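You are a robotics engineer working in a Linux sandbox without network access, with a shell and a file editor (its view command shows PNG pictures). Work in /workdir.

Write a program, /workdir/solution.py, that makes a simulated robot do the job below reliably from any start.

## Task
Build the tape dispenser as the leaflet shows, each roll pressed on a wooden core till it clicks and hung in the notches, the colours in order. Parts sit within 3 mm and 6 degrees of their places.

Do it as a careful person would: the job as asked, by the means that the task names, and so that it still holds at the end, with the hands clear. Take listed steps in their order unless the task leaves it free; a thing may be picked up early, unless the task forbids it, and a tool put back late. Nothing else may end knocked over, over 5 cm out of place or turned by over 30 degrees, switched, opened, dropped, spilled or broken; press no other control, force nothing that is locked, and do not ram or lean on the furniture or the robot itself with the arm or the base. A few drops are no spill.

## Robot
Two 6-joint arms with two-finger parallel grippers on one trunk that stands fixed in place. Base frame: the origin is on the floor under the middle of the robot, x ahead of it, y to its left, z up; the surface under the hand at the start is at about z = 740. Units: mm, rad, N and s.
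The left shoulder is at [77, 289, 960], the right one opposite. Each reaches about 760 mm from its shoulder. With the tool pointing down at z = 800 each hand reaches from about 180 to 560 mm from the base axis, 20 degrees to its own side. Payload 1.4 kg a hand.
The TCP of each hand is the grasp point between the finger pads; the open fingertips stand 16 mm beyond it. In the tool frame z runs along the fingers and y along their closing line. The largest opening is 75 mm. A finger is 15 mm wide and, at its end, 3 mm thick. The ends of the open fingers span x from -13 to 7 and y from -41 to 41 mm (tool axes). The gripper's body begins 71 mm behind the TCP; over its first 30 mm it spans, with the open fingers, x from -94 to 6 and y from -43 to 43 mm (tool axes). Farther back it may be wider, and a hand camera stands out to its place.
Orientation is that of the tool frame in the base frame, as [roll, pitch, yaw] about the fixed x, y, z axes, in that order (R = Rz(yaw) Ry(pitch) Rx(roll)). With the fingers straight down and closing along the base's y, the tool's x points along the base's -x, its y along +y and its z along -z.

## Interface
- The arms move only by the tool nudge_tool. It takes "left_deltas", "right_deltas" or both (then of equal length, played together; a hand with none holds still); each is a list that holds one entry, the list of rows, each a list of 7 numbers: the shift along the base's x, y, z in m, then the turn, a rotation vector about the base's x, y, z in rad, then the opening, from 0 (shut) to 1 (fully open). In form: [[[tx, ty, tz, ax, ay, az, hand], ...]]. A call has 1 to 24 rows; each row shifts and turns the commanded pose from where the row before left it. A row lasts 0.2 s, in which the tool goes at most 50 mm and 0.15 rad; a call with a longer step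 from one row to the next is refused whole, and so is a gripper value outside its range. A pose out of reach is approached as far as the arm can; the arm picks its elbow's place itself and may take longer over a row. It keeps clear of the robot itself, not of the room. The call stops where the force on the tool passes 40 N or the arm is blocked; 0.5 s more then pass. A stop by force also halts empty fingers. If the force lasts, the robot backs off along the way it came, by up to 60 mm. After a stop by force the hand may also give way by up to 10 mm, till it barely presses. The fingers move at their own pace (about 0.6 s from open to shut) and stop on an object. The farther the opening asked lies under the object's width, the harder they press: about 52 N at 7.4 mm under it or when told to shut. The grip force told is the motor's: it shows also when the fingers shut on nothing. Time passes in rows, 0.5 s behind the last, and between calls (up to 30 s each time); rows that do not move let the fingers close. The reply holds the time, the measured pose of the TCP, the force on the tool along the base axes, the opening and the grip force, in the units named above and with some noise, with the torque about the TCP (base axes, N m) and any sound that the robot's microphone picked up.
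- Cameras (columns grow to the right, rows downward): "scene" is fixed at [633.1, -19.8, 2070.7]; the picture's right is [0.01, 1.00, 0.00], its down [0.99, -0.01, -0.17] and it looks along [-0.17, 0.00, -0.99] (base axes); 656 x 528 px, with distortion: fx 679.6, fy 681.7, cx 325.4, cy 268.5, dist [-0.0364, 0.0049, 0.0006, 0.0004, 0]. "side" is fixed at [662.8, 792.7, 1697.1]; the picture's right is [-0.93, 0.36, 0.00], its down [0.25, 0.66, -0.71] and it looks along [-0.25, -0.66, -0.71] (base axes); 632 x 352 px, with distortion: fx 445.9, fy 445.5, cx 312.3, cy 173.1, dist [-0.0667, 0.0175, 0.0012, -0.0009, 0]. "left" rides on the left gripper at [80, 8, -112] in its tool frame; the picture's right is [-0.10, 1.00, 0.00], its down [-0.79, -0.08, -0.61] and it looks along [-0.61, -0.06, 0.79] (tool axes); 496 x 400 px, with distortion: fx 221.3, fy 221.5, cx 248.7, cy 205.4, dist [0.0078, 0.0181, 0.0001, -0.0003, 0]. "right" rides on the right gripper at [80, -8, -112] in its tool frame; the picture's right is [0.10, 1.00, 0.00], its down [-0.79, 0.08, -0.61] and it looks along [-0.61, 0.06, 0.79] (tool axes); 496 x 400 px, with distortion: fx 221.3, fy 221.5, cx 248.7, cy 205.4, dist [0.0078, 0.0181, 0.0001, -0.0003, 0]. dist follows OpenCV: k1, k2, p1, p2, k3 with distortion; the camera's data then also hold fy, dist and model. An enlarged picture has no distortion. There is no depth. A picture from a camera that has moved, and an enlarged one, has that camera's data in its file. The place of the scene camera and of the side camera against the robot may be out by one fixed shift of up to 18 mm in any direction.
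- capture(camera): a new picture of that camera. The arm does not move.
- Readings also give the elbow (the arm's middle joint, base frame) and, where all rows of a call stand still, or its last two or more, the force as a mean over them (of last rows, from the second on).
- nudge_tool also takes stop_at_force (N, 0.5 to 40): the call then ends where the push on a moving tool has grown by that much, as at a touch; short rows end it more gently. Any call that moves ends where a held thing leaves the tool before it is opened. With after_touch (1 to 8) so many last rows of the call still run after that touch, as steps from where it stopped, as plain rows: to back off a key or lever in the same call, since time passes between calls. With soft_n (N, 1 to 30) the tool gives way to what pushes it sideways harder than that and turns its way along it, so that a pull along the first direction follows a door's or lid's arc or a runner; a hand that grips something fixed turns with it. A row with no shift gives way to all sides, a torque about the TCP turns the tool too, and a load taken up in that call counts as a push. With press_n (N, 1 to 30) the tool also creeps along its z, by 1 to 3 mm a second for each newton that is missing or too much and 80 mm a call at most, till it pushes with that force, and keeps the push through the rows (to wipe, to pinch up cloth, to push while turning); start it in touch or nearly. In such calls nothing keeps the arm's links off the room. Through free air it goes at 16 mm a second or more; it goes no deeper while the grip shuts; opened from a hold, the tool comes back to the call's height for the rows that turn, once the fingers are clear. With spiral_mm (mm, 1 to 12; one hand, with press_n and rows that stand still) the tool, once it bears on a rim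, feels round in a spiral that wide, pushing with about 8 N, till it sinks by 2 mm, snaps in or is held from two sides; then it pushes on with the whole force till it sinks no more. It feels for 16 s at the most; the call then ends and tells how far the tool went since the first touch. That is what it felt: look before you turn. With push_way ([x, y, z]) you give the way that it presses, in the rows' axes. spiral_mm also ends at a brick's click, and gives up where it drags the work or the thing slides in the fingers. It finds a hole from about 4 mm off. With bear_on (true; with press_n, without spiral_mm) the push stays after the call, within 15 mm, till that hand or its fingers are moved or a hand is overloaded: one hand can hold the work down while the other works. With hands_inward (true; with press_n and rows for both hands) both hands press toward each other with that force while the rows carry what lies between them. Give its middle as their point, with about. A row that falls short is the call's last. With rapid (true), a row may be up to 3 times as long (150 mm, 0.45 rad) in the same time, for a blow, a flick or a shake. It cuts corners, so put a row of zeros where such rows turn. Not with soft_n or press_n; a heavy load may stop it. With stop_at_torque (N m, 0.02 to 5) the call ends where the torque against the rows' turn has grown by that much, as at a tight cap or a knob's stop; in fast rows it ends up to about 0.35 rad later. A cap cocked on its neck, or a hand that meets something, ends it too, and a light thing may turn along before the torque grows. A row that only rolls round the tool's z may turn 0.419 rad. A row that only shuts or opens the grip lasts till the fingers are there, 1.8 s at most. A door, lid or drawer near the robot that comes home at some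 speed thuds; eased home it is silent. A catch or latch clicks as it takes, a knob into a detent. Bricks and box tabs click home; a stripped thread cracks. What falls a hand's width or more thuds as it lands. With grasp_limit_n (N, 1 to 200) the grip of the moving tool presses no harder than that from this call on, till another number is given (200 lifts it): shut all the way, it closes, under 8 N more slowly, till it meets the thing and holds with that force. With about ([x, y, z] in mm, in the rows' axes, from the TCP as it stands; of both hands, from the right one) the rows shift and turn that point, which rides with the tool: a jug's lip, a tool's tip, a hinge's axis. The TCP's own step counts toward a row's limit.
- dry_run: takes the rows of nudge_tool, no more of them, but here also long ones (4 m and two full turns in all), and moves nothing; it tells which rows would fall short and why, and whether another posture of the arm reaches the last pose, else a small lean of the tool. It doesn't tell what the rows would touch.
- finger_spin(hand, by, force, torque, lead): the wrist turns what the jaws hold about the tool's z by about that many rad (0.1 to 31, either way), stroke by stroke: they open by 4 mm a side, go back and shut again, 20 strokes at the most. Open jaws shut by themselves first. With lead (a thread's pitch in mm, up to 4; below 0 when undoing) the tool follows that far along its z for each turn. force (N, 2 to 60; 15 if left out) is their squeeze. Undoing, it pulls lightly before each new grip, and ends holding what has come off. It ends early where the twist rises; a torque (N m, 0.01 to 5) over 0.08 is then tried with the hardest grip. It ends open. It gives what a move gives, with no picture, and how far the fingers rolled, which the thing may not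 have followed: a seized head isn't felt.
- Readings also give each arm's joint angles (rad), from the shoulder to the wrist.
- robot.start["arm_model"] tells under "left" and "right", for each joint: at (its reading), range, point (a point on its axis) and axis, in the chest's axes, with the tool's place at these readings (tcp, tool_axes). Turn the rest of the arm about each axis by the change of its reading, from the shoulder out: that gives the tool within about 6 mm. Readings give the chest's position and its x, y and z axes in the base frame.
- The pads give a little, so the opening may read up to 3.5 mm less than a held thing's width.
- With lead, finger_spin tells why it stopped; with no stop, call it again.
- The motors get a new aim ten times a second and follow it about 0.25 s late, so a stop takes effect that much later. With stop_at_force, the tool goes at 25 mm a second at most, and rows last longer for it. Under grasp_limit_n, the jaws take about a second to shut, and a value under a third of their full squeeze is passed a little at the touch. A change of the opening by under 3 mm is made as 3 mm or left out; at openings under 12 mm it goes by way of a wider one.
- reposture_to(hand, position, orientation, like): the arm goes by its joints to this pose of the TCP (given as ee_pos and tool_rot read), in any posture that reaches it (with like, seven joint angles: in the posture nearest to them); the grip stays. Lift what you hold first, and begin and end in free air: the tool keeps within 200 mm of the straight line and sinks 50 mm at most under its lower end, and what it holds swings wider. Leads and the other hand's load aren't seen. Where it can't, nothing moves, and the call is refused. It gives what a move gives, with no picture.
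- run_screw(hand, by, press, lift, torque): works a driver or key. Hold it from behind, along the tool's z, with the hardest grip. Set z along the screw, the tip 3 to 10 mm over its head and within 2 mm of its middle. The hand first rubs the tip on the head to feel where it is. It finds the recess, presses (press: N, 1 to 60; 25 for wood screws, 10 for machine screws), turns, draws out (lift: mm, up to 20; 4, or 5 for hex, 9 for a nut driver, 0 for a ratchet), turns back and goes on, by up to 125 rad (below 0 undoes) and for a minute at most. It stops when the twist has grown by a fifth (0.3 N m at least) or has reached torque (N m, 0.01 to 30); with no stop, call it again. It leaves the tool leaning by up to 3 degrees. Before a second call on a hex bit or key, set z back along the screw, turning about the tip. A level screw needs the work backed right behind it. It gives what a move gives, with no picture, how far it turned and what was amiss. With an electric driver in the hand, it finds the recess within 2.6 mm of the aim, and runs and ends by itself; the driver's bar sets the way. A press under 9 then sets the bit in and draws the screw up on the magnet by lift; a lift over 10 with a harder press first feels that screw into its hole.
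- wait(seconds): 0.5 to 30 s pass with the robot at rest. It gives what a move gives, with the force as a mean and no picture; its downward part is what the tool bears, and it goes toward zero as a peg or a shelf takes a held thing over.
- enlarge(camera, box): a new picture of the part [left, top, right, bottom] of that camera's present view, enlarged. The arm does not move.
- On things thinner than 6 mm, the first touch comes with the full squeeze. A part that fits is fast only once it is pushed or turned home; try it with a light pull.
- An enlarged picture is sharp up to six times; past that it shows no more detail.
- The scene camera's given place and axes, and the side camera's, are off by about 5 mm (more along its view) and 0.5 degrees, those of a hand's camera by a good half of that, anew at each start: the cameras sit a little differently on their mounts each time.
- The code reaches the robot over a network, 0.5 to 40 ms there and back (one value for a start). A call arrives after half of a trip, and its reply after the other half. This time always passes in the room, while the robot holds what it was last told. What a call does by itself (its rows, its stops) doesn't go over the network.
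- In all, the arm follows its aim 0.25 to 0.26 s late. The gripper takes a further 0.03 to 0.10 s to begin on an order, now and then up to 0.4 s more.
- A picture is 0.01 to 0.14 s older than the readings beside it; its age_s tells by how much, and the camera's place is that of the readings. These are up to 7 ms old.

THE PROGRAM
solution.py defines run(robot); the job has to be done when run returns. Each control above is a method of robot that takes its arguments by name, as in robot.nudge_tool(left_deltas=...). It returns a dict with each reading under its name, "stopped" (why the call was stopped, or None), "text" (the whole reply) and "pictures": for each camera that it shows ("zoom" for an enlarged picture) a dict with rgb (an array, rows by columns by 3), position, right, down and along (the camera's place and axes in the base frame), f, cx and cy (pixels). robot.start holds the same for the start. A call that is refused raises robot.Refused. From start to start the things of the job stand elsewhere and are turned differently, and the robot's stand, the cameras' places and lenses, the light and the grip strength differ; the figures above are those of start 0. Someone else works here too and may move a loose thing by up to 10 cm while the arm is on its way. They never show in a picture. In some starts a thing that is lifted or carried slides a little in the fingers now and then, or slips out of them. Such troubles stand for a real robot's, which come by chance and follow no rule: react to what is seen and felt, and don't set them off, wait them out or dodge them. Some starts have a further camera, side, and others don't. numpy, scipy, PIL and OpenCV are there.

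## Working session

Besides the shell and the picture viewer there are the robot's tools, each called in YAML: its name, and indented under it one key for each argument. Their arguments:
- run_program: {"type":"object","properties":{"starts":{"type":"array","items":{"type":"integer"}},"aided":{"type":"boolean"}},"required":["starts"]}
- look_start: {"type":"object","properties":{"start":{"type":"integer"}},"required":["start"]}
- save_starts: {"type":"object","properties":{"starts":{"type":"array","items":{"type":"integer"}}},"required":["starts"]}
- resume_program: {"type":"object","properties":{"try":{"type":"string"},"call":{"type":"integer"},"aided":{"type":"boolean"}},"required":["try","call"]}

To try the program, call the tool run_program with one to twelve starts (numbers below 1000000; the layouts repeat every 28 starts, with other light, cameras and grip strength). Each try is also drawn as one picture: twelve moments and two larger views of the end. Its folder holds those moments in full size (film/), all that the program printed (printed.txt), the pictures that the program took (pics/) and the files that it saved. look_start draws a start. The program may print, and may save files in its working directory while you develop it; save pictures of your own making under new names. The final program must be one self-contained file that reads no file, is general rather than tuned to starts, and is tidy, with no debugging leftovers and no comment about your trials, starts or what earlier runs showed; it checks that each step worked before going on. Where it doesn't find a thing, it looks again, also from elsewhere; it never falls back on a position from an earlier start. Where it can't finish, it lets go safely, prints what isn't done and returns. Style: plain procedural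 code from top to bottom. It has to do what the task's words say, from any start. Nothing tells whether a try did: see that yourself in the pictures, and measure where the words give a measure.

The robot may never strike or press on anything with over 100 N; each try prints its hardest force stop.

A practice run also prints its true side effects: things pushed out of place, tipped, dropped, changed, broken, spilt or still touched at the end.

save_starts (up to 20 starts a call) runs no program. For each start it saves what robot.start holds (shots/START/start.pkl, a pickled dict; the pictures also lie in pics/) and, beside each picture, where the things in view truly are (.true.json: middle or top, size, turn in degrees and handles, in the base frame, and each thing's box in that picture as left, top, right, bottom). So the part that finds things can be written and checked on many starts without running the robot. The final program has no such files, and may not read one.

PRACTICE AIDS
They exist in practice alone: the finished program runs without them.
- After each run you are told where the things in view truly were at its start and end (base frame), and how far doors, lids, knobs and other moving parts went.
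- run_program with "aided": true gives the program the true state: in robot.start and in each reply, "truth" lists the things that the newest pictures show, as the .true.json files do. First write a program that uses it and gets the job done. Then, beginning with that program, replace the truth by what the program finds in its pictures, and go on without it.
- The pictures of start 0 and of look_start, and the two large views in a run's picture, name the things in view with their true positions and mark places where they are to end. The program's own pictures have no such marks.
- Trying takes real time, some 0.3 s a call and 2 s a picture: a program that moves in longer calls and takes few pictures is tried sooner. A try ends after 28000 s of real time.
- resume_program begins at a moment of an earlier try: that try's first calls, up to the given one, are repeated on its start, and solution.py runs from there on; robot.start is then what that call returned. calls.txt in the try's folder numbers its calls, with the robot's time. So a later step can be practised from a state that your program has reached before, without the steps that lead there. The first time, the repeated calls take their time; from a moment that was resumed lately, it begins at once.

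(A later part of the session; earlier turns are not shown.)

```bash
cd /workdir && cat src/c_sight.py src/d_arm.py
```

```text
# ---------------------------------------------------------------- finding parts in pictures

# Each colour as log(red / green) and log(blue / green), with how far each may stray.
COLOURS = {'mat': (-0.45, -0.08, 0.2, 0.12), 'wood': (0.13, -0.22, 0.08, 0.13), 'timber': (0.25, -0.4, 0.2, 0.3),
           'core': (0.3, -0.43, 0.09, 0.13), 'red': (0.85, -0.03, 0.25, 0.15), 'yellow': (0.12, -0.75, 0.1, 0.22),
           'green': (-0.42, -0.31, 0.15, 0.08), 'blue': (-0.37, 0.46, 0.22, 0.2)}
ON_TABLE = np.array([1, 1, 0.05, 0.0005, 0.0005, 0.01])


def others(*left_out):
    return [thing for thing in job.things if not any(thing is out for out in left_out)]


def in_view(picture, points, blockers):
    """Which of the points the picture shows."""
    eye = picture.pose[:3, 3]
    shown = in_frame(picture, project(picture, points), 4) & ((points - eye) @ picture.pose[:3, 2] > 20)
    for thing in blockers + picture.hand:
        ways, centre = points[shown] - eye, apply(thing.pose, thing.shape.middle) - eye
        near = np.linalg.norm(np.cross(ways, centre), axis=1) < thing.shape.radius * np.linalg.norm(ways, axis=1)
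        index = np.nonzero(shown)[0][near]
        if len(index):
            shown[index] = ~hides(thing, points[index], eye)
    return shown


def edge_samples(picture, shape, where, blockers):
    """The visible samples of a shape's edges: places, pixels, inward normals in the picture, tones, weights."""
    view = apply(inverse(where), picture.pose[:3, 3]) - shape.edges[:, :3]
    view /= np.linalg.norm(view, axis=1, keepdims=True)
    first, second = shape.edges[:, 9:12], shape.edges[:, 12:15]
    facing = (first * view).sum(1) * (second * view).sum(1) < 0.02 * np.minimum((first * second).sum(1), 0)
    rows, view = shape.edges[facing], view[facing]
    shown = in_view(picture, apply(where, rows[:, :3]), blockers + [new_thing('', shape, where)])
    rows, view = rows[shown], view[shown]
    points = apply(where, rows[:, :3])
    pixels = project(picture, points)
    along, inward = (project(picture, points + 0.01 * rows[:, k:k + 3] @ where[:3, :3].T) - pixels for k in (3, 6))
    normals = along[:, ::-1] * (-1, 1) / (np.linalg.norm(along, axis=1, keepdims=True) + 1e-9)
    normals *= np.sign((normals * inward).sum(1, keepdims=True))
    return SimpleNamespace(points=points, pixels=pixels, normals=normals, tones=rows[:, 15:],
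                           weights=np.linalg.norm(np.cross(rows[:, 3:6], view), axis=1),
                           scale=picture.f / ((points - picture.pose[:3, 3]) @ picture.pose[:3, 2]))


def edge_responses(picture, samples, reach):
    """How strongly the picture changes in the expected way, at each pixel's step along the samples' normals."""
    steps = np.arange(-reach - 1, reach + 2)
    places = samples.pixels[:, None] + steps[:, None] * samples.normals[:, None]
    beside = 1.3 * samples.normals[:, None, ::-1] * (-1, 1)
    profile = sum(sample(picture.rgb, places + k * beside) for k in (-1, 0, 1)) / 3
    change = (profile[:, 2:] - profile[:, :-2]) / 2 / (gaussian_filter1d(profile, 4, axis=1)[:, 1:-1] + 12)
    response = np.where(samples.tones.any(1)[:, None], (change * samples.tones[:, None]).sum(2),
                        0.5 * np.linalg.norm(change, axis=2))
    return gaussian_filter1d(response, 0.6, axis=1)


def saturate(response):
    return np.maximum(response, 0) / (np.abs(response) + 0.03)


def evidence(shape, where, pictures, slack=0.6, blockers=()):
    """The strength of the edges found within slack (mm) of the shape's, and the most that it could be."""
    found = expected = 0.0
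    for picture in pictures:
        samples = edge_samples(picture, shape, where, list(blockers))
        if len(samples.points):
            near = np.abs(np.arange(-12, 13)) <= np.maximum(slack * samples.scale, 1)[:, None]
            weights = samples.weights * np.minimum(samples.scale, 1.5) ** 2
            found += weights @ (saturate(edge_responses(picture, samples, 12)) * near).max(1)
            expected += weights.sum()
    return found, expected


def fit(thing, pictures, doubt, frame=None, blockers=None):
    """Moves a thing till its edges lie on the pictures'. doubt is how far it may shift and turn in that frame."""
    first, blockers = thing.pose, others(thing) if blockers is None else blockers
    frame = first if frame is None else frame
    x, rng, doubt = np.zeros(6), np.random.default_rng(0), np.asarray(doubt, float)

    def moved(x):
        return frame @ twist(np.eye(4), x) @ inverse(frame) @ first

    def measure(scatter):
        for picture in pictures:
            samples = edge_samples(picture, thing.shape, moved(x), blockers)
            if len(samples.points) > 3:
                J = np.stack([((project(picture, apply(moved(x + 1e-3 * step) @ inverse(moved(x)), samples.points))
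                                - samples.pixels) * samples.normals).sum(1) * 1e3 for step in np.eye(6)], axis=1)
                spread = np.median(np.linalg.norm(J * scatter, axis=1))
                yield samples, J, spread, edge_responses(picture, samples, int(min(3 * spread + 4, 70)))

    width = np.linalg.norm(doubt * np.r_[1, 1, 1, np.full(3, thing.shape.radius / 2)])
    for share in (1, 0.4, 0.16, 0.06):
        if share * width > 0.7:
            tries = np.r_[np.zeros((1, 6)), rng.normal(size=(1200, 6)) * doubt * share]
            score, total = np.zeros(len(tries)), 1.0
            for samples, J, spread, response in measure(doubt * share):
                table = maximum_filter1d(saturate(response), 1 + 2 * int(0.15 * spread + 0.7), axis=1)
                table = gaussian_filter1d(table, 0.1 * spread + 0.5, axis=1)
                steps = np.clip(np.rint(tries @ J.T) + table.shape[1] // 2, 0, table.shape[1] - 1).astype(int)
                weights = samples.weights * np.minimum(samples.scale, 1.5) ** 2
                score, total = score + table[np.arange(len(J)), steps] @ weights, total + weights.sum()
            x = x + tries[np.argmax(score / total - 0.006 * (((x + tries) / doubt) ** 2).sum(1))]
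    for window in (2.5, 1.5, 1.0):
        H, pull = np.diag(doubt ** -2.0), -x / doubt ** 2
        for samples, J, _, response in measure(np.zeros(6)):
            steps, rows = np.arange(-3, 4), np.arange(len(J))
            peaks = (response[:, 1:-1] >= response[:, :-2]) & (response[:, 1:-1] >= response[:, 2:])
            merit = saturate(response[:, 1:-1]) ** 2 * peaks / (1 + (steps / window) ** 2)
            before, top, after = (response[rows, merit.argmax(1) + k] for k in range(3))
            error = steps[merit.argmax(1)] + (after - before) / np.maximum(2 * (2 * top - before - after), 1e-6)
            weight = 0.25 * samples.weights * (merit.max(1) > 0) * saturate(top) ** 2
            weight /= (1 + (error / window) ** 2) ** 2 * (0.4 ** 2 + (0.25 * samples.scale) ** 2)
            H, pull = H + J.T * weight @ J, pull + J.T @ (weight * error)
        x = x + np.linalg.solve(H, pull)
    found, expected = evidence(thing.shape, moved(x), pictures, blockers=blockers)
    return SimpleNamespace(pose=moved(x), score=found / (expected + 10), seen=expected, x=x,
                           doubt=np.sqrt(np.diag(np.linalg.inv(H))))


def colour_match(picture, pixels, colour):
    """How well the picture has that colour at these pixels, from 0 to 1."""
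    if picture.chroma is None:
        light = np.log(cv2.GaussianBlur(picture.rgb, (0, 0), 1) + 4)
        picture.chroma = light[..., ::2] - light[..., 1:2]
        on_mat = picture.chroma[mat_mask(picture) > 0]
        if len(on_mat) > 5000:
            picture.chroma -= np.clip(np.median(on_mat, axis=0) - COLOURS['mat'][:2], -0.1, 0.1)
    return np.exp(-0.5 * (((sample(picture.chroma, pixels) - COLOURS[colour][:2]) / COLOURS[colour][2:]) ** 2).sum(-1))


def candidates(shape, pictures, yaws, count, blockers, low=AREA_LOW, high=AREA_HIGH):
    """The level poses at which the pictures show the shape's colours best."""
    level, step = next(iter(shape.spots.values()))[0, 2], 3.0
    points = plane_points(low, high, step, level)
    maps, total = dict.fromkeys(shape.spots, 0.0), 0.15
    tall = [thing for thing in blockers if thing.shape.radius > 45 and apply(thing.pose, thing.shape.corners)[:, 2].max() > 25]
    for picture in pictures:
        pixels = project(picture, points)
        shown = in_view(picture, points.reshape(-1, 3), tall).reshape(points.shape[:2])
        sharpness = picture.f * picture.pose[2, 3] / ((points - picture.pose[:3, 3]) ** 2).sum(2)
        weight = shown * np.minimum(sharpness, 1) ** 2 * (sample(picture.rgb, pixels).max(2) > 30)
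        total = total + weight
        for colour in maps:
            maps[colour] = maps[colour] + weight * colour_match(picture, pixels, colour)
    half, scores = int(shape.radius / step) + 8, []
    for yaw in yaws:
        scores.append(0)
        for colour, spots in shape.spots.items():
            kernel = np.zeros((2 * half + 1, 2 * half + 1), np.float32)
            np.add.at(kernel, tuple(np.rint((spots @ rz(yaw).T)[:, 1::-1].T / step).astype(int) + half), 1 / len(spots))
            scores[-1] += cv2.filter2D((maps[colour] / total).astype(np.float32), -1, kernel,
                                       borderType=cv2.BORDER_CONSTANT) / len(maps)
    best, turned, found = np.max(scores, axis=0), np.argmax(scores, axis=0), []
    while len(found) < count and best.max() > 0.15:
        at = np.unravel_index(np.argmax(best), best.shape)
        found.append((flat(*points[at][:2], yaws[turned[at]]), best[at]))
        best[np.linalg.norm(points - points[at], axis=2) < 24] = 0
    return found


# ---------------------------------------------------------------- the arms: what is read, and what is true

FULL_OPENING = 75.0
JOINT_DOUBT = np.array([1.5, 1.2, 1.5, 2.0, 2.0, 2.0]) * 1e-3
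# Per joint: offset of the reading, sag per N m, play under load, play against the last way of turning.
LINK_MEAN = np.r_[np.zeros(6), 0, 0.001, 0.001, 0.006, 0.002, 0, np.zeros(6), -0.003, np.full(5, -0.0007)]
LINK_DOUBT = np.r_[np.full(6, 0.04), 1e-6, 0.002, 0.002, np.full(3, 0.005), 1e-6, np.full(5, 0.002), np.full(6, 0.001)]
STAND_DOUBT, EYE_DOUBT = np.array([15, 15, 6, 0.015, 0.015, 0.02]), np.array([3, 3, 3, 0.005, 0.005, 0.005])
FRICTION = np.array([0.005, 0.013, 0.009, 0.007, 0.007, 0.006])


def new_arm(name, start, bench):
    """An arm as read at the start, with a first guess of where its shoulder and its camera sit."""
    side = 1.0 if name == 'left' else -1.0
    arm = SimpleNamespace(name=name, side=side, motors=None, slack=np.zeros(6), link_fit=LINK_MEAN.copy(),
                          drift=np.zeros(6), views=[], opening=FULL_OPENING, held=None, grip=None, in_hand=None, heard='',
                          lag=np.c_[np.zeros(6), FRICTION], lag_doubt=np.eye(2) * (FRICTION[:, None, None] / 2) ** 2,
                          doubt=np.diag(np.r_[LINK_DOUBT, STAND_DOUBT, EYE_DOUBT] ** 2))
    read_arm(arm, start)
    arm.aim, arm.lens = chain(side, arm.motors)[0], prepare(start['pictures'][name])
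    arm.shoulder = arm.first_shoulder = inverse(bench) @ shift(60, 300 * side, 960)
    arm.eye = arm.first_eye = inverse(arm.aim) @ arm.lens.told
    return arm


def read_arm(arm, reply):
    """Takes the motors' angles from a reply, sharpened by the finer reading of the tool's place."""
    motors = np.array(reply[arm.name + '_joint angles'], float)[[0, 1, 3, 4, 5, 6]]
    tool, points, axes = chain(arm.side, motors)
    read = pose(Rotation.from_euler('xyz', reply[arm.name + '_tool_rot']).as_matrix(), reply[arm.name + '_ee_pos'])
    weights = np.array([0.01, 0.01, 0.01, 1, 1, 1])
    motors += np.linalg.lstsq(np.r_[jacobian(points, axes, tool[:3, 3]) * weights[:, None], np.eye(6)],
                              np.r_[gap(read, tool) * weights, np.zeros(6)], rcond=None)[0]
    if arm.motors is not None:
        arm.slack = np.clip(arm.slack + (motors - arm.motors) / 0.004, -1, 1)
    arm.motors, arm.width = motors, reply[arm.name + '_grip_width']


def link_terms(arm, motors, slack):
    load = gravity_load(arm.side, motors)
    return np.array([np.ones(6), load, np.tanh(load / 0.05), slack])


def link_error(arm, terms):
    return (arm.link_fit.reshape(4, 6) * terms).sum(0)


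def links_now(arm):
    """The true angles of the links."""
    return arm.motors + link_error(arm, link_terms(arm, arm.motors, arm.slack)) + arm.drift


def stand(arm):
    """The base frame, as far as this arm goes, in the frame of the mat."""
    return arm.shoulder @ shift(-60, -300 * arm.side, -960)


def arm_chain(arm, links):
    frame = stand(arm)
    tool, points, axes = chain(arm.side, links)
    return frame @ tool, apply(frame, points), axes @ frame[:3, :3].T


def tool_now(arm):
    return arm_chain(arm, links_now(arm))[0]


def leeway(arm, links):
    """How far the joints are from their stops, and the elbow from being straight."""
    motors = links - arm.link_fit[:6]
    return min((motors - JOINT_LOW).min(), (JOINT_HIGH - motors).min(), (min(links[2], motors[2]) - STRAIGHT) / 2)


def links_for(arm, tool, margin=0.01):
    """The links' angles for a true pose of the tool, or None where it is out of reach."""
    links = joints_for(arm.side, inverse(stand(arm)) @ tool)
    return links if links is not None and leeway(arm, links) > margin else None


def camera_model(arm, motors, terms):
    """Where the hand's camera is expected, how that depends on the fitted figures, and the scatter left."""
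    tool, points, axes = arm_chain(arm, motors + link_error(arm, terms))
    camera = tool @ arm.eye
    by_joint, by_shoulder = jacobian(points, axes, camera[:3, 3]), np.eye(6)
    by_shoulder[:3, 3:] = np.cross(np.eye(3), camera[:3, 3] - arm.shoulder[:3, 3]).T
    J = np.hstack([np.tile(by_joint, 4) * terms.ravel(), by_shoulder, np.kron(np.eye(2), tool[:3, :3])])
    return camera, J, by_joint * JOINT_DOUBT ** 2 @ by_joint.T + np.diag([0.3] * 3 + [0.001] * 3) ** 2


def calibrate(arm):
    """Fits the joints' errors and the places of shoulder and camera to all views of the grid so far."""
    prior = np.r_[LINK_DOUBT, STAND_DOUBT, EYE_DOUBT] ** -2.0
    for round_number in range(4 if len(arm.views) < 12 else 1):
        off = np.r_[arm.link_fit - LINK_MEAN, gap(arm.shoulder, arm.first_shoulder), gap(arm.eye, arm.first_eye)]
        H, pull = np.diag(prior), -prior * off
        for view in arm.views:
            camera, J, scatter = camera_model(arm, view.motors, view.terms)
            error, weight = gap(view.camera, camera), np.linalg.inv(scatter)
            if round_number > 1 or len(arm.views) >= 12:
                weight /= 1 + error @ weight @ error / 40
            H, pull = H + J.T @ weight @ J, pull + J.T @ weight @ error
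        arm.doubt = np.linalg.inv(H)
        step = arm.doubt @ pull
        arm.link_fit = arm.link_fit + step[:24]
        arm.shoulder, arm.eye = twist(arm.shoulder, step[24:30]), twist(arm.eye, step[30:])


def sight(arm, points=None, loaded=False):
    """A picture of the hand's camera, enlarged around the points; the grid in it corrects the arm's pose.

    loaded: the hand bears on something, so the picture is of no use for calibrating.
    """
    terms = link_terms(arm, arm.motors, arm.slack)
    guess, J, scatter = camera_model(arm, arm.motors, terms)
    box, arm.lens.pose = None, guess
    if points is not None:
        pixels = np.clip(project(arm.lens, points), 0, arm.lens.size)
        half = np.clip(np.max(np.ptp(pixels, axis=0) / arm.lens.size) / 2 + 0.06, 0.3, 0.5) * arm.lens.size
        middle = np.clip((pixels.min(0) + pixels.max(0)) / 2, half, arm.lens.size - half)
        box = np.r_[middle - half, middle + half]
    picture = photograph(arm.name, box)
    picture.hand = hand_solids(guess @ inverse(arm.eye), arm.width)
    picture.support = localise(picture, grid_lines(picture), guess, J @ arm.doubt @ J.T + scatter * (9 if loaded else 1))
    if picture.support > 300 and not loaded:
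        arm.views = [view for view in arm.views if np.abs(view.motors - arm.motors).max() > 0.1
                     or view.terms[3, 0] * terms[3, 0] < 0][-50:]
        arm.views.append(SimpleNamespace(motors=arm.motors, terms=terms, camera=picture.pose))
        calibrate(arm)
    if not picture.support:
        picture.pose = tool_now(arm) @ arm.eye
    take_bearing(arm, picture)
    return picture


def take_bearing(arm, picture):
    """Puts the arm, and what it holds, where its camera is in a picture just taken."""
    picture.tool, arm.drift = picture.pose @ inverse(arm.eye), np.zeros(6)
    tool, joints, axes = arm_chain(arm, links_now(arm))
    weights = np.array([1, 1, 1, 200, 200, 200])
    by_joint = jacobian(joints, axes, tool[:3, 3]) * weights[:, None]
    arm.drift = np.linalg.solve(by_joint.T @ by_joint + 100 * np.eye(6), by_joint.T @ (gap(picture.tool, tool) * weights))
    picture.hand = hand_solids(picture.tool, arm.width) + arm_solids(partner(arm))
    if arm.held:
        arm.held.pose = picture.tool @ arm.in_hand


def partner(arm):
    return job.arms[arm is job.arms[0]]


# ---------------------------------------------------------------- moving

STILL = np.array([0.5, 0.6, 0.8, 1.3, 1.8, 3.0]) * 1e-3
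STIFFNESS = np.array([80.0, 80.0, 80.0, 40.0, 10.0, 10.0])
LAG_SCATTER = np.array([1.5, 2.0, 3.0, 3.0, 2.0, 2.0]) * 1e-3


def send(arm, aims):
    """Plays commanded poses as rows. Returns why the robot stopped, or None."""
    rows, last = [], arm.aim
    for aim in aims:
        for step in between(last, aim, 48, 0.14):
            x = gap(step, last)
            rows.append([*(x[:3] / 1000).tolist(), *x[3:].tolist(), float(arm.opening / FULL_OPENING)])
            last = step
    arm.heard, stopped = '', None
    for first in range(0, len(rows), 24):
        if not stopped:
            reply = job.robot.nudge_tool(**{arm.name + '_deltas': [rows[first:first + 24]]})
            read_arm(arm, reply)
            arm.heard, stopped = arm.heard + reply['text'], reply['stopped'] or 'out of reach' in reply['text']
    arm.aim = last
    if stopped:
        arm.aim = chain(arm.side, arm.motors + arm.lag[:, 0] * (not reply['stopped']))[0]
        arm.lag_doubt[:, 0, 0] += FRICTION ** 2
    if arm.held:
        arm.held.pose = tool_now(arm) @ arm.in_hand
    return stopped


def follow(arm, path, learn=True, push=0.0):
    """Leads the links along a list of angles, commanding each motor ahead by its friction and its play.

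    push is the torque that each joint is to give besides, at the path's end.
    """
    links, motors, slack, moving, aims = links_now(arm), arm.motors, arm.slack, np.zeros(6), []
    first = links
    for goal, torque in zip(path, push * np.ones((len(path), 6))):
        way = np.sign(goal - links) * (np.abs(goal - links) > STILL)
        links, slack, moving = np.where(way, goal, links), np.where(way, way, slack), np.where(way, way, moving)
        wanted = links - arm.drift - link_error(arm, link_terms(arm, links - arm.link_fit[:6], slack))
        motors = np.where(moving, wanted, motors)
        aims.append(np.clip(motors + arm.lag[:, 0] + moving * arm.lag[:, 1] + torque / STIFFNESS, JOINT_LOW, JOINT_HIGH))
        aims[-1][2] = max(aims[-1][2], STRAIGHT - 0.05)
    stopped = send(arm, [chain(arm.side, aim)[0] for aim in aims])
    change = np.minimum(np.linalg.norm((links - first)[1:]), 1.0)
    arm.lag_doubt = arm.lag_doubt + np.diag([0.1, 0.04]) * FRICTION[:, None, None] ** 2 * (change + 0.02)
    if learn and not stopped:
        for joint in np.nonzero(moving)[0]:
            row, doubt = np.array([1, moving[joint]]), arm.lag_doubt[joint]
            gain = doubt @ row / (row @ doubt @ row + LAG_SCATTER[joint] ** 2)
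            arm.lag[joint] += gain * np.clip(motors[joint] - arm.motors[joint], -0.012, 0.012)
            arm.lag_doubt[joint] = doubt - np.outer(gain, row @ doubt)
        arm.lag[:, 1] = np.clip(arm.lag[:, 1], 0.3 * FRICTION, 2.5 * FRICTION)
    return stopped


def straight_path(arm, goal, step):
    """Link angles along a straight line to a true pose of the tool; the last 4 mm go slowly."""
    start = tool_now(arm)
    x = gap(goal, start)
    length = max(np.linalg.norm(x[:3]), 150 * np.linalg.norm(x[3:]), 1e-6)
    left = [length - way for way in np.arange(step, length - 4, step)] + [min(length, 4) * k for k in (0.9, 0.6, 0.4, 0.2, 0.1, 0)]
    path = [links_for(arm, twist(start, x * (1 - rest / length)), -0.03) for rest in left]
    if any(links is None for links in path):
        raise Trouble(f'the {arm.name} hand cannot reach its goal')
    return path


def glide(arm, goal, step=10.0, learn=True):
    return follow(arm, straight_path(arm, goal, step), learn)


def settle(arm, goal, point, tolerance, tries=4):
    """Nudges the tool till a point of it is read within the tolerance (along the goal's own axes) of its place."""
    for _ in range(tries):
        x = gap(inverse(goal) @ tool_now(arm) @ shift(*point), shift(*point))
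        if np.linalg.norm(x[:3] / tolerance) < 1 and np.linalg.norm(x[3:]) < 0.015:
            break
        glide(arm, goal)


def set_opening(arm, opening):
    """Moves the fingers, with the motors of the arm relieved."""
    arm.opening = float(np.clip(opening, 0, FULL_OPENING))
    return send(arm, [chain(arm.side, arm.motors + arm.lag[:, 0])[0]] * 2)


# ---------------------------------------------------------------- keeping clear

def hand_balls(opening):
    fingers = FINGER_BALLS + (0, opening / 2, 0, 0)
    return np.r_[fingers, fingers * (1, -1, 1, 1), BODY_BALLS]


def limb_solid(start, end, hinge):
    along = (end - start) / np.linalg.norm(end - start)
    return new_thing('arm', LIMB, pose(np.c_[hinge, np.cross(along, hinge), along], start))


def arm_solids(arm, links=None, opening=None):
    """The hand and the arm as things to keep clear of."""
    tool, joints, axes = arm_chain(arm, links_now(arm) if links is None else links)
    solids = hand_solids(tool, arm.width if opening is None else opening) + [new_thing('camera', EYE_MOUNT, tool)]
    return solids + [limb_solid(start, end, axes[1]) for start, end in (joints[1:3], joints[2:4])]


def room_for(points, radii, things):
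    """The least gap between balls and the things, or the table."""
    least, middle = (points[:, 2] - radii).min(), points.mean(0)
    reach = (np.linalg.norm(points - middle, axis=1) + radii).max()
    for thing in things:
        centre = apply(thing.pose, thing.shape.middle)
        if np.linalg.norm(centre - middle) < reach + thing.shape.radius + 30:
            near = np.linalg.norm(points - centre, axis=1) - radii < thing.shape.radius + min(least, 60)
            if near.any():
                least = min(least, (distance(thing, points[near]) - radii[near]).min())
    return least


def clearance(arm, links, opening, things, load=None, floor=0.0):
    """The least gap between hand or arm and the things; load is points carried, in the tool's frame."""
    tool, joints, _ = arm_chain(arm, links)
    balls = hand_balls(opening)
    if load is not None:
        balls = np.r_[balls, np.c_[load, np.full(len(load), 2.0)]]
    points = apply(tool, balls[:, :3])
    limb = np.r_[np.linspace(joints[2], joints[3], 6), joints[4:5]]
    as_read, joints, axes = chain(arm.side, links - arm.link_fit[:6])
    body = [new_thing('trunk', TRUNK, np.eye(4)), limb_solid(joints[1], joints[2], axes[1])]
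    return min(room_for(points, balls[:, 3], things), room_for(limb, np.full(len(limb), 48.0), things),
               (points[:, 2] - balls[:, 3]).min() - floor, room_for(apply(as_read, balls[:, :3]), balls[:, 3], body))


def sweep(first, last):
    count = int(np.max(np.abs(last - first) * (18, 18, 16, 12, 11, 9))) + 1
    return [first + (last - first) * k / count for k in range(1, count + 1)]


def raised(arm, links, lift):
    """The same pose of the tool, higher up, and as much nearer or farther as the arm needs."""
    tool = arm_chain(arm, links)[0]
    outward = tool[:2, 3] - arm.shoulder[:2, 3]
    for back in (0, 20, 40, -30, 70, -60, 100):
        higher = links_for(arm, shift(*(-back * outward / np.linalg.norm(outward)), lift) @ tool)
        if higher is not None:
            return higher
    return links


def route(arm, goal):
    """A list of link angles that leads to goal above all loose things, or None."""
    start, things = links_now(arm), others(arm.held) + arm_solids(partner(arm))
    load = apply(arm.in_hand, arm.held.shape.skin) if arm.held else None
    opening = max(arm.width, arm.opening)
    ends = [clearance(arm, links, opening, things, load, 35) for links in (start, goal)]
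    high = np.array([0, -0.1, 1.65, 1.45, np.pi / 2, 0])
    vias = [[]] + [[raised(arm, start, a), raised(arm, goal, b)]
                   for a, b in ((30, 30), (60, 0), (0, 60), (70, 70), (130, 50), (50, 130), (140, 140))]
    vias += [[raised(arm, start, lift), high + start * (1, 0, 0, 0, 0, 0), high + goal * (1, 0, 0, 0, 0, 0),
              raised(arm, goal, lift)] for lift in (40, 100)]
    rng = np.random.default_rng(0)
    vias += [[np.clip((start + goal) / 2 + rng.normal(0, 0.4, 6), JOINT_LOW + 0.3, JOINT_HIGH - 0.3)] for _ in range(60)]
    for via in vias:
        stops = [start, *via, goal]
        path = [links for a, b in zip(stops, stops[1:]) for links in sweep(a, b)]
        if all(clearance(arm, links, opening, things, load, 35)
               > min(14, ends[0] - 2 + 3 * k, ends[1] - 2 + 3 * (len(path) - 1 - k)) for k, links in enumerate(path)):
            return path
    return None


def travel(arm, goal):
    """Takes the arm through free air to the given link angles."""
    for _ in range(3):
        path = route(arm, goal)
        if path is None:
            raise Trouble(f'the {arm.name} arm finds no free way')
        arm.drift = np.zeros(6)
        start = links_now(arm)
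        last = path[-1] - [start, *path][-2]
        stopped = follow(arm, [start + (path[0] - start) * 0.35, *path[:-1], *(path[-1] - last * k for k in (0.3, 0.08, 0))])
        if not stopped and np.abs(links_now(arm) - goal).max() < 0.06:
            return
    raise Trouble(f'the {arm.name} arm is held up on its way')


def park(arm):
    """Folds the arm away to its own side, out of the other's way and the scene camera's view."""
    goal = np.array([-1.0, -0.3, 1.6, 1.45, np.pi / 2, 0.0]) + arm.link_fit[:6]
    if np.abs(links_now(arm) - goal).max() > 0.1:
        travel(arm, goal)


def mat_agreement(picture, slip):
    """How much of a picture shows the mat where it should, were its camera shifted by slip."""
    moved = SimpleNamespace(**{**vars(picture), 'pose': slip @ picture.pose, 'hand': []})
    pixels = plane_points((8, 8), picture.size - 8, 8)[..., :2].reshape(-1, 2)
    ways = rays(picture, pixels) @ picture.pose[:3, :3].T
    spots = moved.pose[:3, 3] + ways * (picture.pose[2, 3] / np.maximum(-ways[:, 2:], 0.05))
    expected = np.all((spots[:, :2] > MAT_LOW) & (spots[:, :2] < MAT_HIGH), axis=1)
    expected[expected] = in_view(moved, spots[expected], job.things)
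    return expected @ (2 * sample(mat_mask(picture), pixels) - 1)


def count_squares(arm, pictures):
    """The grid repeats itself; the outline of the mat tells whether the arm's views are a square out."""
    slips = [shift(x, y) for x in (0, -50, 50) for y in (0, -50, 50)]
    slip = max(slips, key=lambda slip: sum(mat_agreement(picture, slip) for picture in pictures[:5]) - 20 * slip[:2, 3].any())
    if slip[:2, 3].any():
        for view in arm.views:
            view.camera = slip @ view.camera
        for picture in pictures:
            for placed in [picture] + picture.hand[:3]:
                placed.pose = slip @ placed.pose
        calibrate(arm)
        arm.drift = np.zeros(6)


def survey(arm):
    """Looks at the grid from varied postures till the arm is calibrated. Returns the pictures."""
    rng, postures, pictures = np.random.default_rng(1), [], []
    for _ in range(3000):
        place = rng.uniform((0, -20, 120), (640, 170, 180))
        outward = np.arctan2(*(place - arm.shoulder[:3, 3])[1::-1])
        lean = pointing(outward + rng.uniform(-1.6, 1.6), rng.uniform(-0.5, 0.3)) @ rx(rng.uniform(-0.35, 0.35))
        camera, links = pose(lean, place) @ arm.eye, links_for(arm, pose(lean, place), 0.12)
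        centre = camera[:2, 3] - camera[:2, 2] * camera[2, 3] / camera[2, 2]
        if links is not None and np.all((centre > MAT_LOW + 70) & (centre < MAT_HIGH - 70)) \
                and clearance(arm, links, FULL_OPENING, job.things) > 50:
            postures.append(links)
        if len(postures) == 60:
            break
    visited = []
    while postures and len(arm.views) < 8 and len(visited) < 14:
        novelty = [min((np.linalg.norm(links - old) for old in visited), default=-np.linalg.norm(links[4:] - (1.57, 0)))
                   for links in postures]
        visited.append(postures.pop(int(np.argmax(novelty))))
        travel(arm, visited[-1])
        pictures += [picture for picture in [sight(arm)] if picture.support]
        count_squares(arm, pictures)
    if len(arm.views) < 4:
        raise Trouble(f'the {arm.name} hand does not find the grid')
    return pictures
```

```bash
cd /workdir && cat src/e_find.py src/f_plan.py
```

```text
# ---------------------------------------------------------------- where everything is

def level(where, z=0.0):
    return flat(*where[:2, 3], yaw_of(where), z)


def move_thing(thing, where):
    """Gives a thing a new pose; what stands in it goes along."""
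    for other in job.things:
        if other.on is thing:
            other.pose = where @ inverse(thing.pose) @ other.pose
    thing.pose = where


def add_thing(name, shape, where, on=None):
    job.things.append(new_thing(name, shape, where, on))
    return job.things[-1]


def add_room(bench):
    """The robot's trunk, the bench beside the work area, and the strip in which the leaflet stands."""
    job.things = []
    job.trunk = add_thing('trunk', TRUNK, inverse(bench))
    slope = np.array([(x, y, z) for x in (0, 1500) for y, z in ((-15, 0), (130, 263), (190, 0))], float)
    add_thing('next bench', make_shape([block((0, 500), (-315, 190), (0, 70)), slope]), shift(MAT_HIGH[0] + 40, MAT_HIGH[1]))
    return add_thing('leaflet', make_shape([slope]), shift(-200, MAT_HIGH[1]))


def look_from_above():
    """Enlarged pictures by the scene camera, with both arms out of its way."""
    for arm in job.arms:
        park(arm)
    tiles = scene_tiles()
    for tile in tiles:
        tile.hand = [solid for arm in job.arms for solid in arm_solids(arm)]
    return tiles


def find_leaflet(leaflet, tiles):
    """The leaflet stands along the mat's far edge, with a wall behind it."""
    guesses = [flat(x, MAT_HIGH[1] - y, yaw) for x in range(150, 510, 10) for y in (0, 10) for yaw in (-0.025, 0.025)]
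    leaflet.shape, leaflet.pose = LEAFLET, max(guesses, key=lambda guess: evidence(LEAFLET, guess, tiles, 6)[0])
    leaflet.pose = fit(leaflet, tiles, (6, 6, 0.3, 0.01, 0.001, 0.02)).pose
    add_thing('wall', make_shape([block((-500, 1500), (190, 300), (0, 800))]), shift(y=leaflet.pose[1, 3]))


def find_fixture(name, shape, pictures):
    """A thing that is screwed down square on the mat."""
    fits = [fit(new_thing(name, shape, guess), pictures, ON_TABLE * (8, 8, 1, 1, 1, 1))
            for guess, _ in candidates(shape, pictures, [0.0], 3, job.things, MAT_LOW, MAT_HIGH)]
    fits = [found for found in fits if is_free(shape, found.pose) and found.score > 0.4]
    if not fits:
        raise Trouble(f'the {name} is not to be found')
    return add_thing(name, shape, level(max(fits, key=lambda found: found.score).pose))


def is_free(shape, where, slack=3.0):
    """Whether a shape can stand there without cutting into what is known."""
    inner = apply(where, shape.skin)
    inner = np.r_[inner, apply(where, shape.middle)[None]]
    return room_for(inner, np.zeros(len(inner)), [thing for thing in job.things if thing.shape is not JIG]) > -slack


def resting_poses(shape, spot):
    """The ways in which a shape may lie at a level pose, each with how far a fit may move it from there."""
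    if shape is not CORE:
        return [(spot, ON_TABLE * 5)]
    for hole in apply(job.jig.pose, [(*hole, JIG_TOP - CORE_PIN) for hole in HOLES]):
        if np.linalg.norm(hole[:2] - spot[:2, 3]) < 14:
            return [(shift(*hole), ON_TABLE * 1.5)]
    leaning = [(spot @ pose(rz(way) @ rx(0.48), (0, 0, 16)) @ shift(z=-CORE_MIDDLE), (4, 4, 1, 0.15, 0.15, 0.001))
               for way in np.arange(8) * np.pi / 4]
    return [(spot, ON_TABLE * 4)] + leaning


def fit_resting(thing, spot, pictures):
    """The best fit of a thing that lies loose near a level pose."""
    fits = []
    for guess, doubt in resting_poses(thing.shape, spot):
        centre = apply(guess, thing.shape.middle)
        fits.append(fit(new_thing(thing.name, thing.shape, guess), pictures, doubt, shift(*centre), others(thing)))
        fits[-1].score -= 0.06 * (guess[2, 2] < 0.99)
        if fits[-1].score > 0.85:
            break
    return max(fits, key=lambda found: found.score)


def find_loose(things, pictures):
    """Looks for things of one shape in the pictures, and enters those that it finds. Returns the others."""
    shape, missing, fits = things[0].shape, list(things), []
    job.things = others(*things)
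    yaws = np.radians(np.arange(0, 360, 5)) if shape is BASE else [0.0]
    for spot, match in candidates(shape, pictures, yaws, 2 * len(things) + 2, job.things):
        if is_free(shape, spot, 10):
            fits.append(fit_resting(things[0], spot, pictures))
            fits[-1].merit = fits[-1].score + 0.3 * match
    for found in sorted(fits, key=lambda found: -found.merit):
        if missing and found.score > 0.58 and found.merit > 0.7 and is_free(shape, found.pose):
            move_thing(missing[0], found.pose)
            job.things.append(missing.pop(0))
    return missing


def shown_well(picture, spots):
    sharpness = picture.f / np.linalg.norm(spots - picture.pose[:3, 3], axis=1)
    return in_view(picture, spots, job.things) & (sharpness > 0.6) & (sample(picture.rgb, project(picture, spots)).max(1) > 30)


def viewpoint(spots, rng):
    """The free arm, and the angles of its links, with which a hand's camera takes in most of the spots."""
    best = (0, None, None)
    for arm in [arm for arm in job.arms if not arm.held] * 150:
        spot = spots[rng.integers(len(spots))]
        outward = np.arctan2(*(spot - arm.shoulder[:3, 3])[1::-1])
        place = spot + rz(outward) @ rng.uniform((-170, -60, 90), (40, 60, 170))
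        tool = pose(pointing(outward + rng.uniform(-1, 1), rng.uniform(-0.5, 0.5)), place)
        links = links_for(arm, tool, 0.08)
        if links is not None:
            arm.lens.pose, arm.lens.hand = tool @ arm.eye, hand_solids(tool, FULL_OPENING)
            near = spots[np.linalg.norm(spots - arm.lens.pose[:3, 3], axis=1) < 340]
            count = in_view(arm.lens, near, job.things).sum()
            if count > best[0] and clearance(arm, links, FULL_OPENING, job.things) > 35:
                best = count, arm, links
    return best[1:]


def search(things, pictures):
    """Finds loose things in the pictures; for those not found the hands look where the pictures show least."""
    rng, missing, pictures = np.random.default_rng(len(pictures) + job.searches), things, list(pictures)
    job.things, job.searches = others(*things), job.searches + 1
    spots = plane_points(AREA_LOW + 30, AREA_HIGH - 20, 20, 5).reshape(-1, 3)
    spots = spots[np.min([distance(thing, spots) for thing in job.things], axis=0) > 12]
    looks = sum(shown_well(picture, spots) * 1.0 for picture in pictures)
    for _ in range(10):
        shapes = {id(thing.shape): thing.shape for thing in missing}.values()
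        missing = [lost for shape in shapes
                   for lost in find_loose([thing for thing in missing if thing.shape is shape], pictures)]
        if not missing:
            return
        for _ in range(2):
            dark = looks <= np.percentile(looks, 12)
            arm, links = viewpoint(spots[dark], rng)
            if arm:
                park(partner(arm))
                set_opening(arm, FULL_OPENING)
                travel(arm, links)
                pictures.append(sight(arm))
                looks = looks + shown_well(pictures[-1], spots)
            looks = looks + 0.3 * dark
    raise Trouble('not found: ' + ', '.join(thing.name for thing in missing))


def find_everything(start):
    """Sets up the frame of the mat, calibrates the arms, and finds the fixtures and the parts."""
    job.scene, job.things, job.searches = prepare(start['pictures']['scene']), [], 0
    find_mat(job.scene)
    bench = bench_frame(job.scene)
    job.arms = [new_arm(name, start, bench) for name in ('left', 'right')]
    add_room(bench)
    for arm in job.arms:
        park(arm)
    job.scene = photograph('scene')
    find_mat(job.scene)
    tiles = scene_tiles()
    refine_scene(tiles)
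    bench = bench_frame(job.scene)
    for arm in job.arms:
        arm.shoulder = arm.first_shoulder = inverse(bench) @ shift(60, 300 * arm.side, 960)
    find_leaflet(add_room(bench), tiles)
    job.jig = find_fixture('jig', JIG, tiles)
    rack, holder = find_fixture('rack', FULL_RACK, tiles), find_fixture('holder', FULL_HOLDER, tiles)
    rack.shape, holder.shape = RACK, HOLDER
    job.cheeks = [add_thing('cheek', CHEEK, rack.pose @ shift(x, 0, FLOOR), rack) for x in RACK_SLOTS]
    job.rail = add_thing('rail', RAIL, holder.pose @ shift(z=FLOOR), holder)
    job.base = new_thing('base', BASE, np.eye(4))
    job.rolls = [new_thing(f'{colour} roll', ROLLS[colour], np.eye(4)) for colour in TAPES]
    job.cores = [new_thing('core', CORE, np.eye(4)) for _ in TAPES]
    missing, pictures = find_loose([job.base], tiles), list(tiles)
    for arm in job.arms:
        park(partner(arm))
        pictures += survey(arm)
    left, right = (arm.shoulder[:3, 3] for arm in job.arms)
    job.trunk.pose = flat(*(left + right)[:2] / 2, np.arctan2(*(left - right)[1::-1]) - np.pi / 2, -TABLE_HEIGHT) @ shift(-60)
    search(missing + job.rolls + job.cores, pictures)
# ---------------------------------------------------------------- choosing hands and grips

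HOVER, FINGERTIP = 50.0, 16.0
TILTS = np.radians(np.arange(-40, 61, 10))
SPINS = [flat(0, 0, angle) for angle in np.radians(np.arange(0, 360, 20))]


def new_grip(axes, point, width, cost, spare=14.0, beyond=FINGERTIP):
    """The tool's pose in a part's frame: the point lies that far beyond the TCP, the fingers open by spare."""
    return SimpleNamespace(tool=pose(axes, np.array(point) - beyond * axes[:, 2]), width=width, cost=cost,
                           opening=width + spare, release=width + min(spare, 10))


def cheek_grips():
    """By its faces from above, or, when it lies flat, by its edges."""
    grips = [new_grip(pointing(way * np.pi / 2, tilt), (0, u, v), 10, cost + 0.5 * (tilt - 0.2) ** 2, beyond=0)
             for u, v, cost in ((0, 40, 0), (-25, 32, 0.4), (26, 40, 0.4)) for way in (1, -1) for tilt in TILTS]
    return grips + [new_grip(ry(side * np.pi / 2) @ pointing(way * np.pi / 2, tilt), (side * (6 * abs(tilt) - 3), u, v / 2), v, 3 + tilt ** 2)
                    for u, v in ((-33, 42), (22, 53)) for side in (1, -1) for way in (1, -1) for tilt in TILTS[1:-2:2]]


def rail_grips():
    """By its top edge between two cheeks, or, when it lies flat, by its edges."""
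    grips = [new_grip(pointing(yaw, tilt), (x, 0, v), 3, (x / 60) ** 2 + 0.1 * (v - 12) + tilt ** 2)
             for x in SLOTS[:4] + 14.5 for v in (12, 15) for yaw in (0, np.pi) for tilt in TILTS]
    return grips + [new_grip(rx(side * np.pi / 2) @ pointing(yaw, 0), (x, side * 0.9, 11), 22, 3)
                    for x in SLOTS[:4] + 14.5 for side in (1, -1) for yaw in (0, np.pi)]


def core_grips():
    """By its body, from above the flange, or from any side when it has fallen."""
    grips = [new_grip(pointing(0, tilt), (0, 0, 9.5 + 6 * abs(np.sin(tilt))), 30.6, 0.5 * tilt ** 2, 20) for tilt in TILTS]
    return grips + [new_grip(pointing(0, tilt), (0, 0, 15), 30.6, 2, 20, 9) for tilt in np.radians((-110, -90, -70, 75, 90))]


def rim_grips(low):
    """By the rim of a roll whose lower face lies at low."""
    return [new_grip(pointing(0, tilt), (0, 0, low + 3 + 6 * abs(np.sin(tilt))), 48, tilt ** 2, 18) for tilt in TILTS]


def face_grips(middle, width, clear, cost):
    """By the two faces of something round, with the fingertips that far from its axis."""
    return [new_grip(rx(side * np.pi / 2) @ pointing(0), (0, -side * clear, middle), width, cost, 16) for side in (1, -1)]


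def base_grips():
    """By two ribs, with the fingertips in the slots beside them."""
    return [new_grip(pointing(way * np.pi / 2, tilt), (0, y, 9 + 4 * abs(tilt)), 45.4, (y / 30) ** 2 + tilt ** 2, 8.6)
            for y in (-20, 0, 20) for way in (1, -1) for tilt in TILTS[1:-2]]


def add_grips():
    """Gives each shape its grips and the turns under which it looks the same."""
    over = shift(z=7.5) @ pose(rx(np.pi)) @ shift(z=-7.5)
    for shapes, grips, turns in (([BASE], base_grips(), [np.eye(4)]), ([CHEEK], cheek_grips(), [np.eye(4)]),
                                 ([RAIL], rail_grips(), [np.eye(4)]), ([CORE], core_grips(), SPINS),
                                 (ROLLS.values(), rim_grips(0) + face_grips(7.5, 15, 12, 3), SPINS + [over @ spin for spin in SPINS]),
                                 (SPOOLS.values(), rim_grips(ROLL_SEAT) + face_grips(CORE_MIDDLE, 18, 8.5, 0), SPINS)):
        for shape in shapes:
            shape.grips, shape.turns = grips, turns


def new_goal(seat, where, entry, cost=0.0):
    """A pose in the frame of a seat; on its way down a part first meets the seat entry above that pose."""
    return SimpleNamespace(seat=seat, pose=where, entry=entry, cost=cost)


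def upward(tool):
    """The way up along which the open fingers slide off a part."""
    way = np.array([0, 0, 1.0]) - tool[2, 1] * tool[:3, 1] - 0.01 * tool[:3, 2]
    return way / np.linalg.norm(way)


def strain(arm, links):
    return 8 * max(0.35 - leeway(arm, links), 0) ** 2 + 0.03 * links[5] ** 2


def best_pose(arm, options, opening, things, bound=np.inf):
    """Of (cost, tool pose, tag) the cheapest that the arm reaches with room to spare, as (cost, tag)."""
    reached, best = [], (np.inf, None)
    for cost, tool, tag in options:
        links = links_for(arm, tool, 0.04) if cost < bound and tool[2, 2] < 0.2 else None
        if links is not None:
            reached.append((cost + strain(arm, links), links, tool, tag))
    for cost, links, tool, tag in sorted(reached, key=lambda option: option[0]):
        if cost >= min(bound, best[0]):
            break
        above = links_for(arm, shift(*HOVER * upward(tool)) @ tool, 0.02)
        room = -1 if above is None else clearance(arm, links, opening, things)
        if room > 0.4 and clearance(arm, above, opening, things) > 2:
            best = min(best, (cost + 0.5 * max(1 - room / 6, 0) ** 2, tag), key=lambda option: option[0])
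    return best


def plan_grasp(arm, thing, grip, bound=np.inf):
    """The cost of taking a resting thing with that grip, and the turn of the thing's frame that goes with it."""
    options = [(0, thing.pose @ spin @ grip.tool, spin) for spin in thing.shape.turns]
    return best_pose(arm, options, grip.opening, job.things, bound)


def plan_placing(arm, thing, grip, goals, bound=np.inf):
    """The cost of bringing a thing held with that grip to the best of the goals, and that goal."""
    options = [(goal.cost, goal.seat.pose @ goal.pose @ spin @ grip.tool, new_goal(goal.seat, goal.pose @ spin, goal.entry))
               for goal in goals for spin in thing.shape.turns]
    return best_pose(arm, options, grip.release, others(thing), bound)


def plan_pick(thing, goals):
    """The best (cost, arm, grip, turn) for taking a thing; with goals, such that the same grip brings it there."""
    best = (np.inf, None, None, None)
    for grip, arm in itertools.product(sorted(thing.shape.grips, key=lambda grip: grip.cost), job.arms):
        cost, spin = plan_grasp(arm, thing, grip, best[0] - grip.cost)
        if spin is not None and goals:
            cost += plan_placing(arm, thing, grip, goals, best[0] - grip.cost - cost)[0]
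        if cost + grip.cost < best[0]:
            best = cost + grip.cost, arm, grip, spin
    return best


def hands_apart(first, second):
    """The least gap between two hands on one part, each given as (tool pose, opening), while either draws back."""
    least = np.inf
    for (tool, opening), (other, other_opening) in ((first, second), (second, first)):
        balls = hand_balls(opening)
        solids = hand_solids(other, other_opening) + [new_thing('camera', EYE_MOUNT, other)]
        for back in (0, 15, 35):
            points = apply(tool @ shift(z=-back), balls[:, :3])
            least = min(least, *((distance(solid, points) - balls[:, 3]).min() for solid in solids))
    return least


def second_grips(giver, goals):
    """Grips with which the other hand can take a held thing, the most useful first, each with its turn."""
    thing, taker, found = giver.held, partner(giver), []
    first = (inverse(giver.in_hand), giver.grip.release)
    costs = [[grip.cost + plan_placing(arm, thing, grip, goals)[0] for grip in thing.shape.grips] for arm in (taker, giver)]
    last = thing.shape.grips[int(np.argmin(costs[1]))]
    for grip, cost in zip(thing.shape.grips, costs[0]):
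        if np.isinf(cost) and np.isinf(min(costs[0])) and np.isfinite(min(costs[1])):
            room = max(hands_apart((grip.tool, grip.release), (spin @ last.tool, last.opening)) for spin in thing.shape.turns[::2])
            cost = grip.cost + 10 / room if room > 3 else np.inf
        for spin in thing.shape.turns * bool(np.isfinite(cost)):
            room = hands_apart(first, (spin @ grip.tool, grip.opening))
            if room > 2:
                found.append((cost + 10 / min(room, 15), grip, spin))
    return [option[1:] for option in sorted(found, key=lambda option: option[0])]


def plan_meeting(giver, taker_tool, opening):
    """The best (cost, giver's links, taker's links) for a hand-over low above the mat; taker_tool is in the giver's."""
    taker, rng, reached = partner(giver), np.random.default_rng(0), []
    turns = Rotation.random(5000, random_state=0).as_matrix()
    for axes in turns[(turns[:, 2, 2] < 0.1) & ((turns @ taker_tool[:3, 2])[:, 2] < 0.1)]:
        tool = pose(axes, rng.uniform((200, 20, 90), (560, 150, 200)))
        pair = [links_for(giver, tool, 0.15)]
        if pair[0] is not None:
            pair += [links_for(taker, tool @ taker_tool, 0.15), links_for(giver, tool @ shift(z=-HOVER), 0.1),
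                     links_for(taker, tool @ taker_tool @ shift(z=-HOVER), 0.1)]
        if all(links is not None for links in pair):
            over_base = np.linalg.norm(tool[:2, 3] - job.base.pose[:2, 3]) < 110
            reached.append((strain(giver, pair[0]) + strain(taker, pair[1]) + tool[2, 3] / 200 + over_base, pair))
    things = others(giver.held)
    for cost, pair in sorted(reached, key=lambda option: option[0]):
        if min(clearance(arm, links, FULL_OPENING, things) for arm, links in zip((giver, taker) * 2, pair)) > 25 \
                and clearance(taker, pair[1], opening, arm_solids(giver, pair[0])[3:]) > 15:
            return cost, pair[0], pair[3]
    return np.inf, None, None
```

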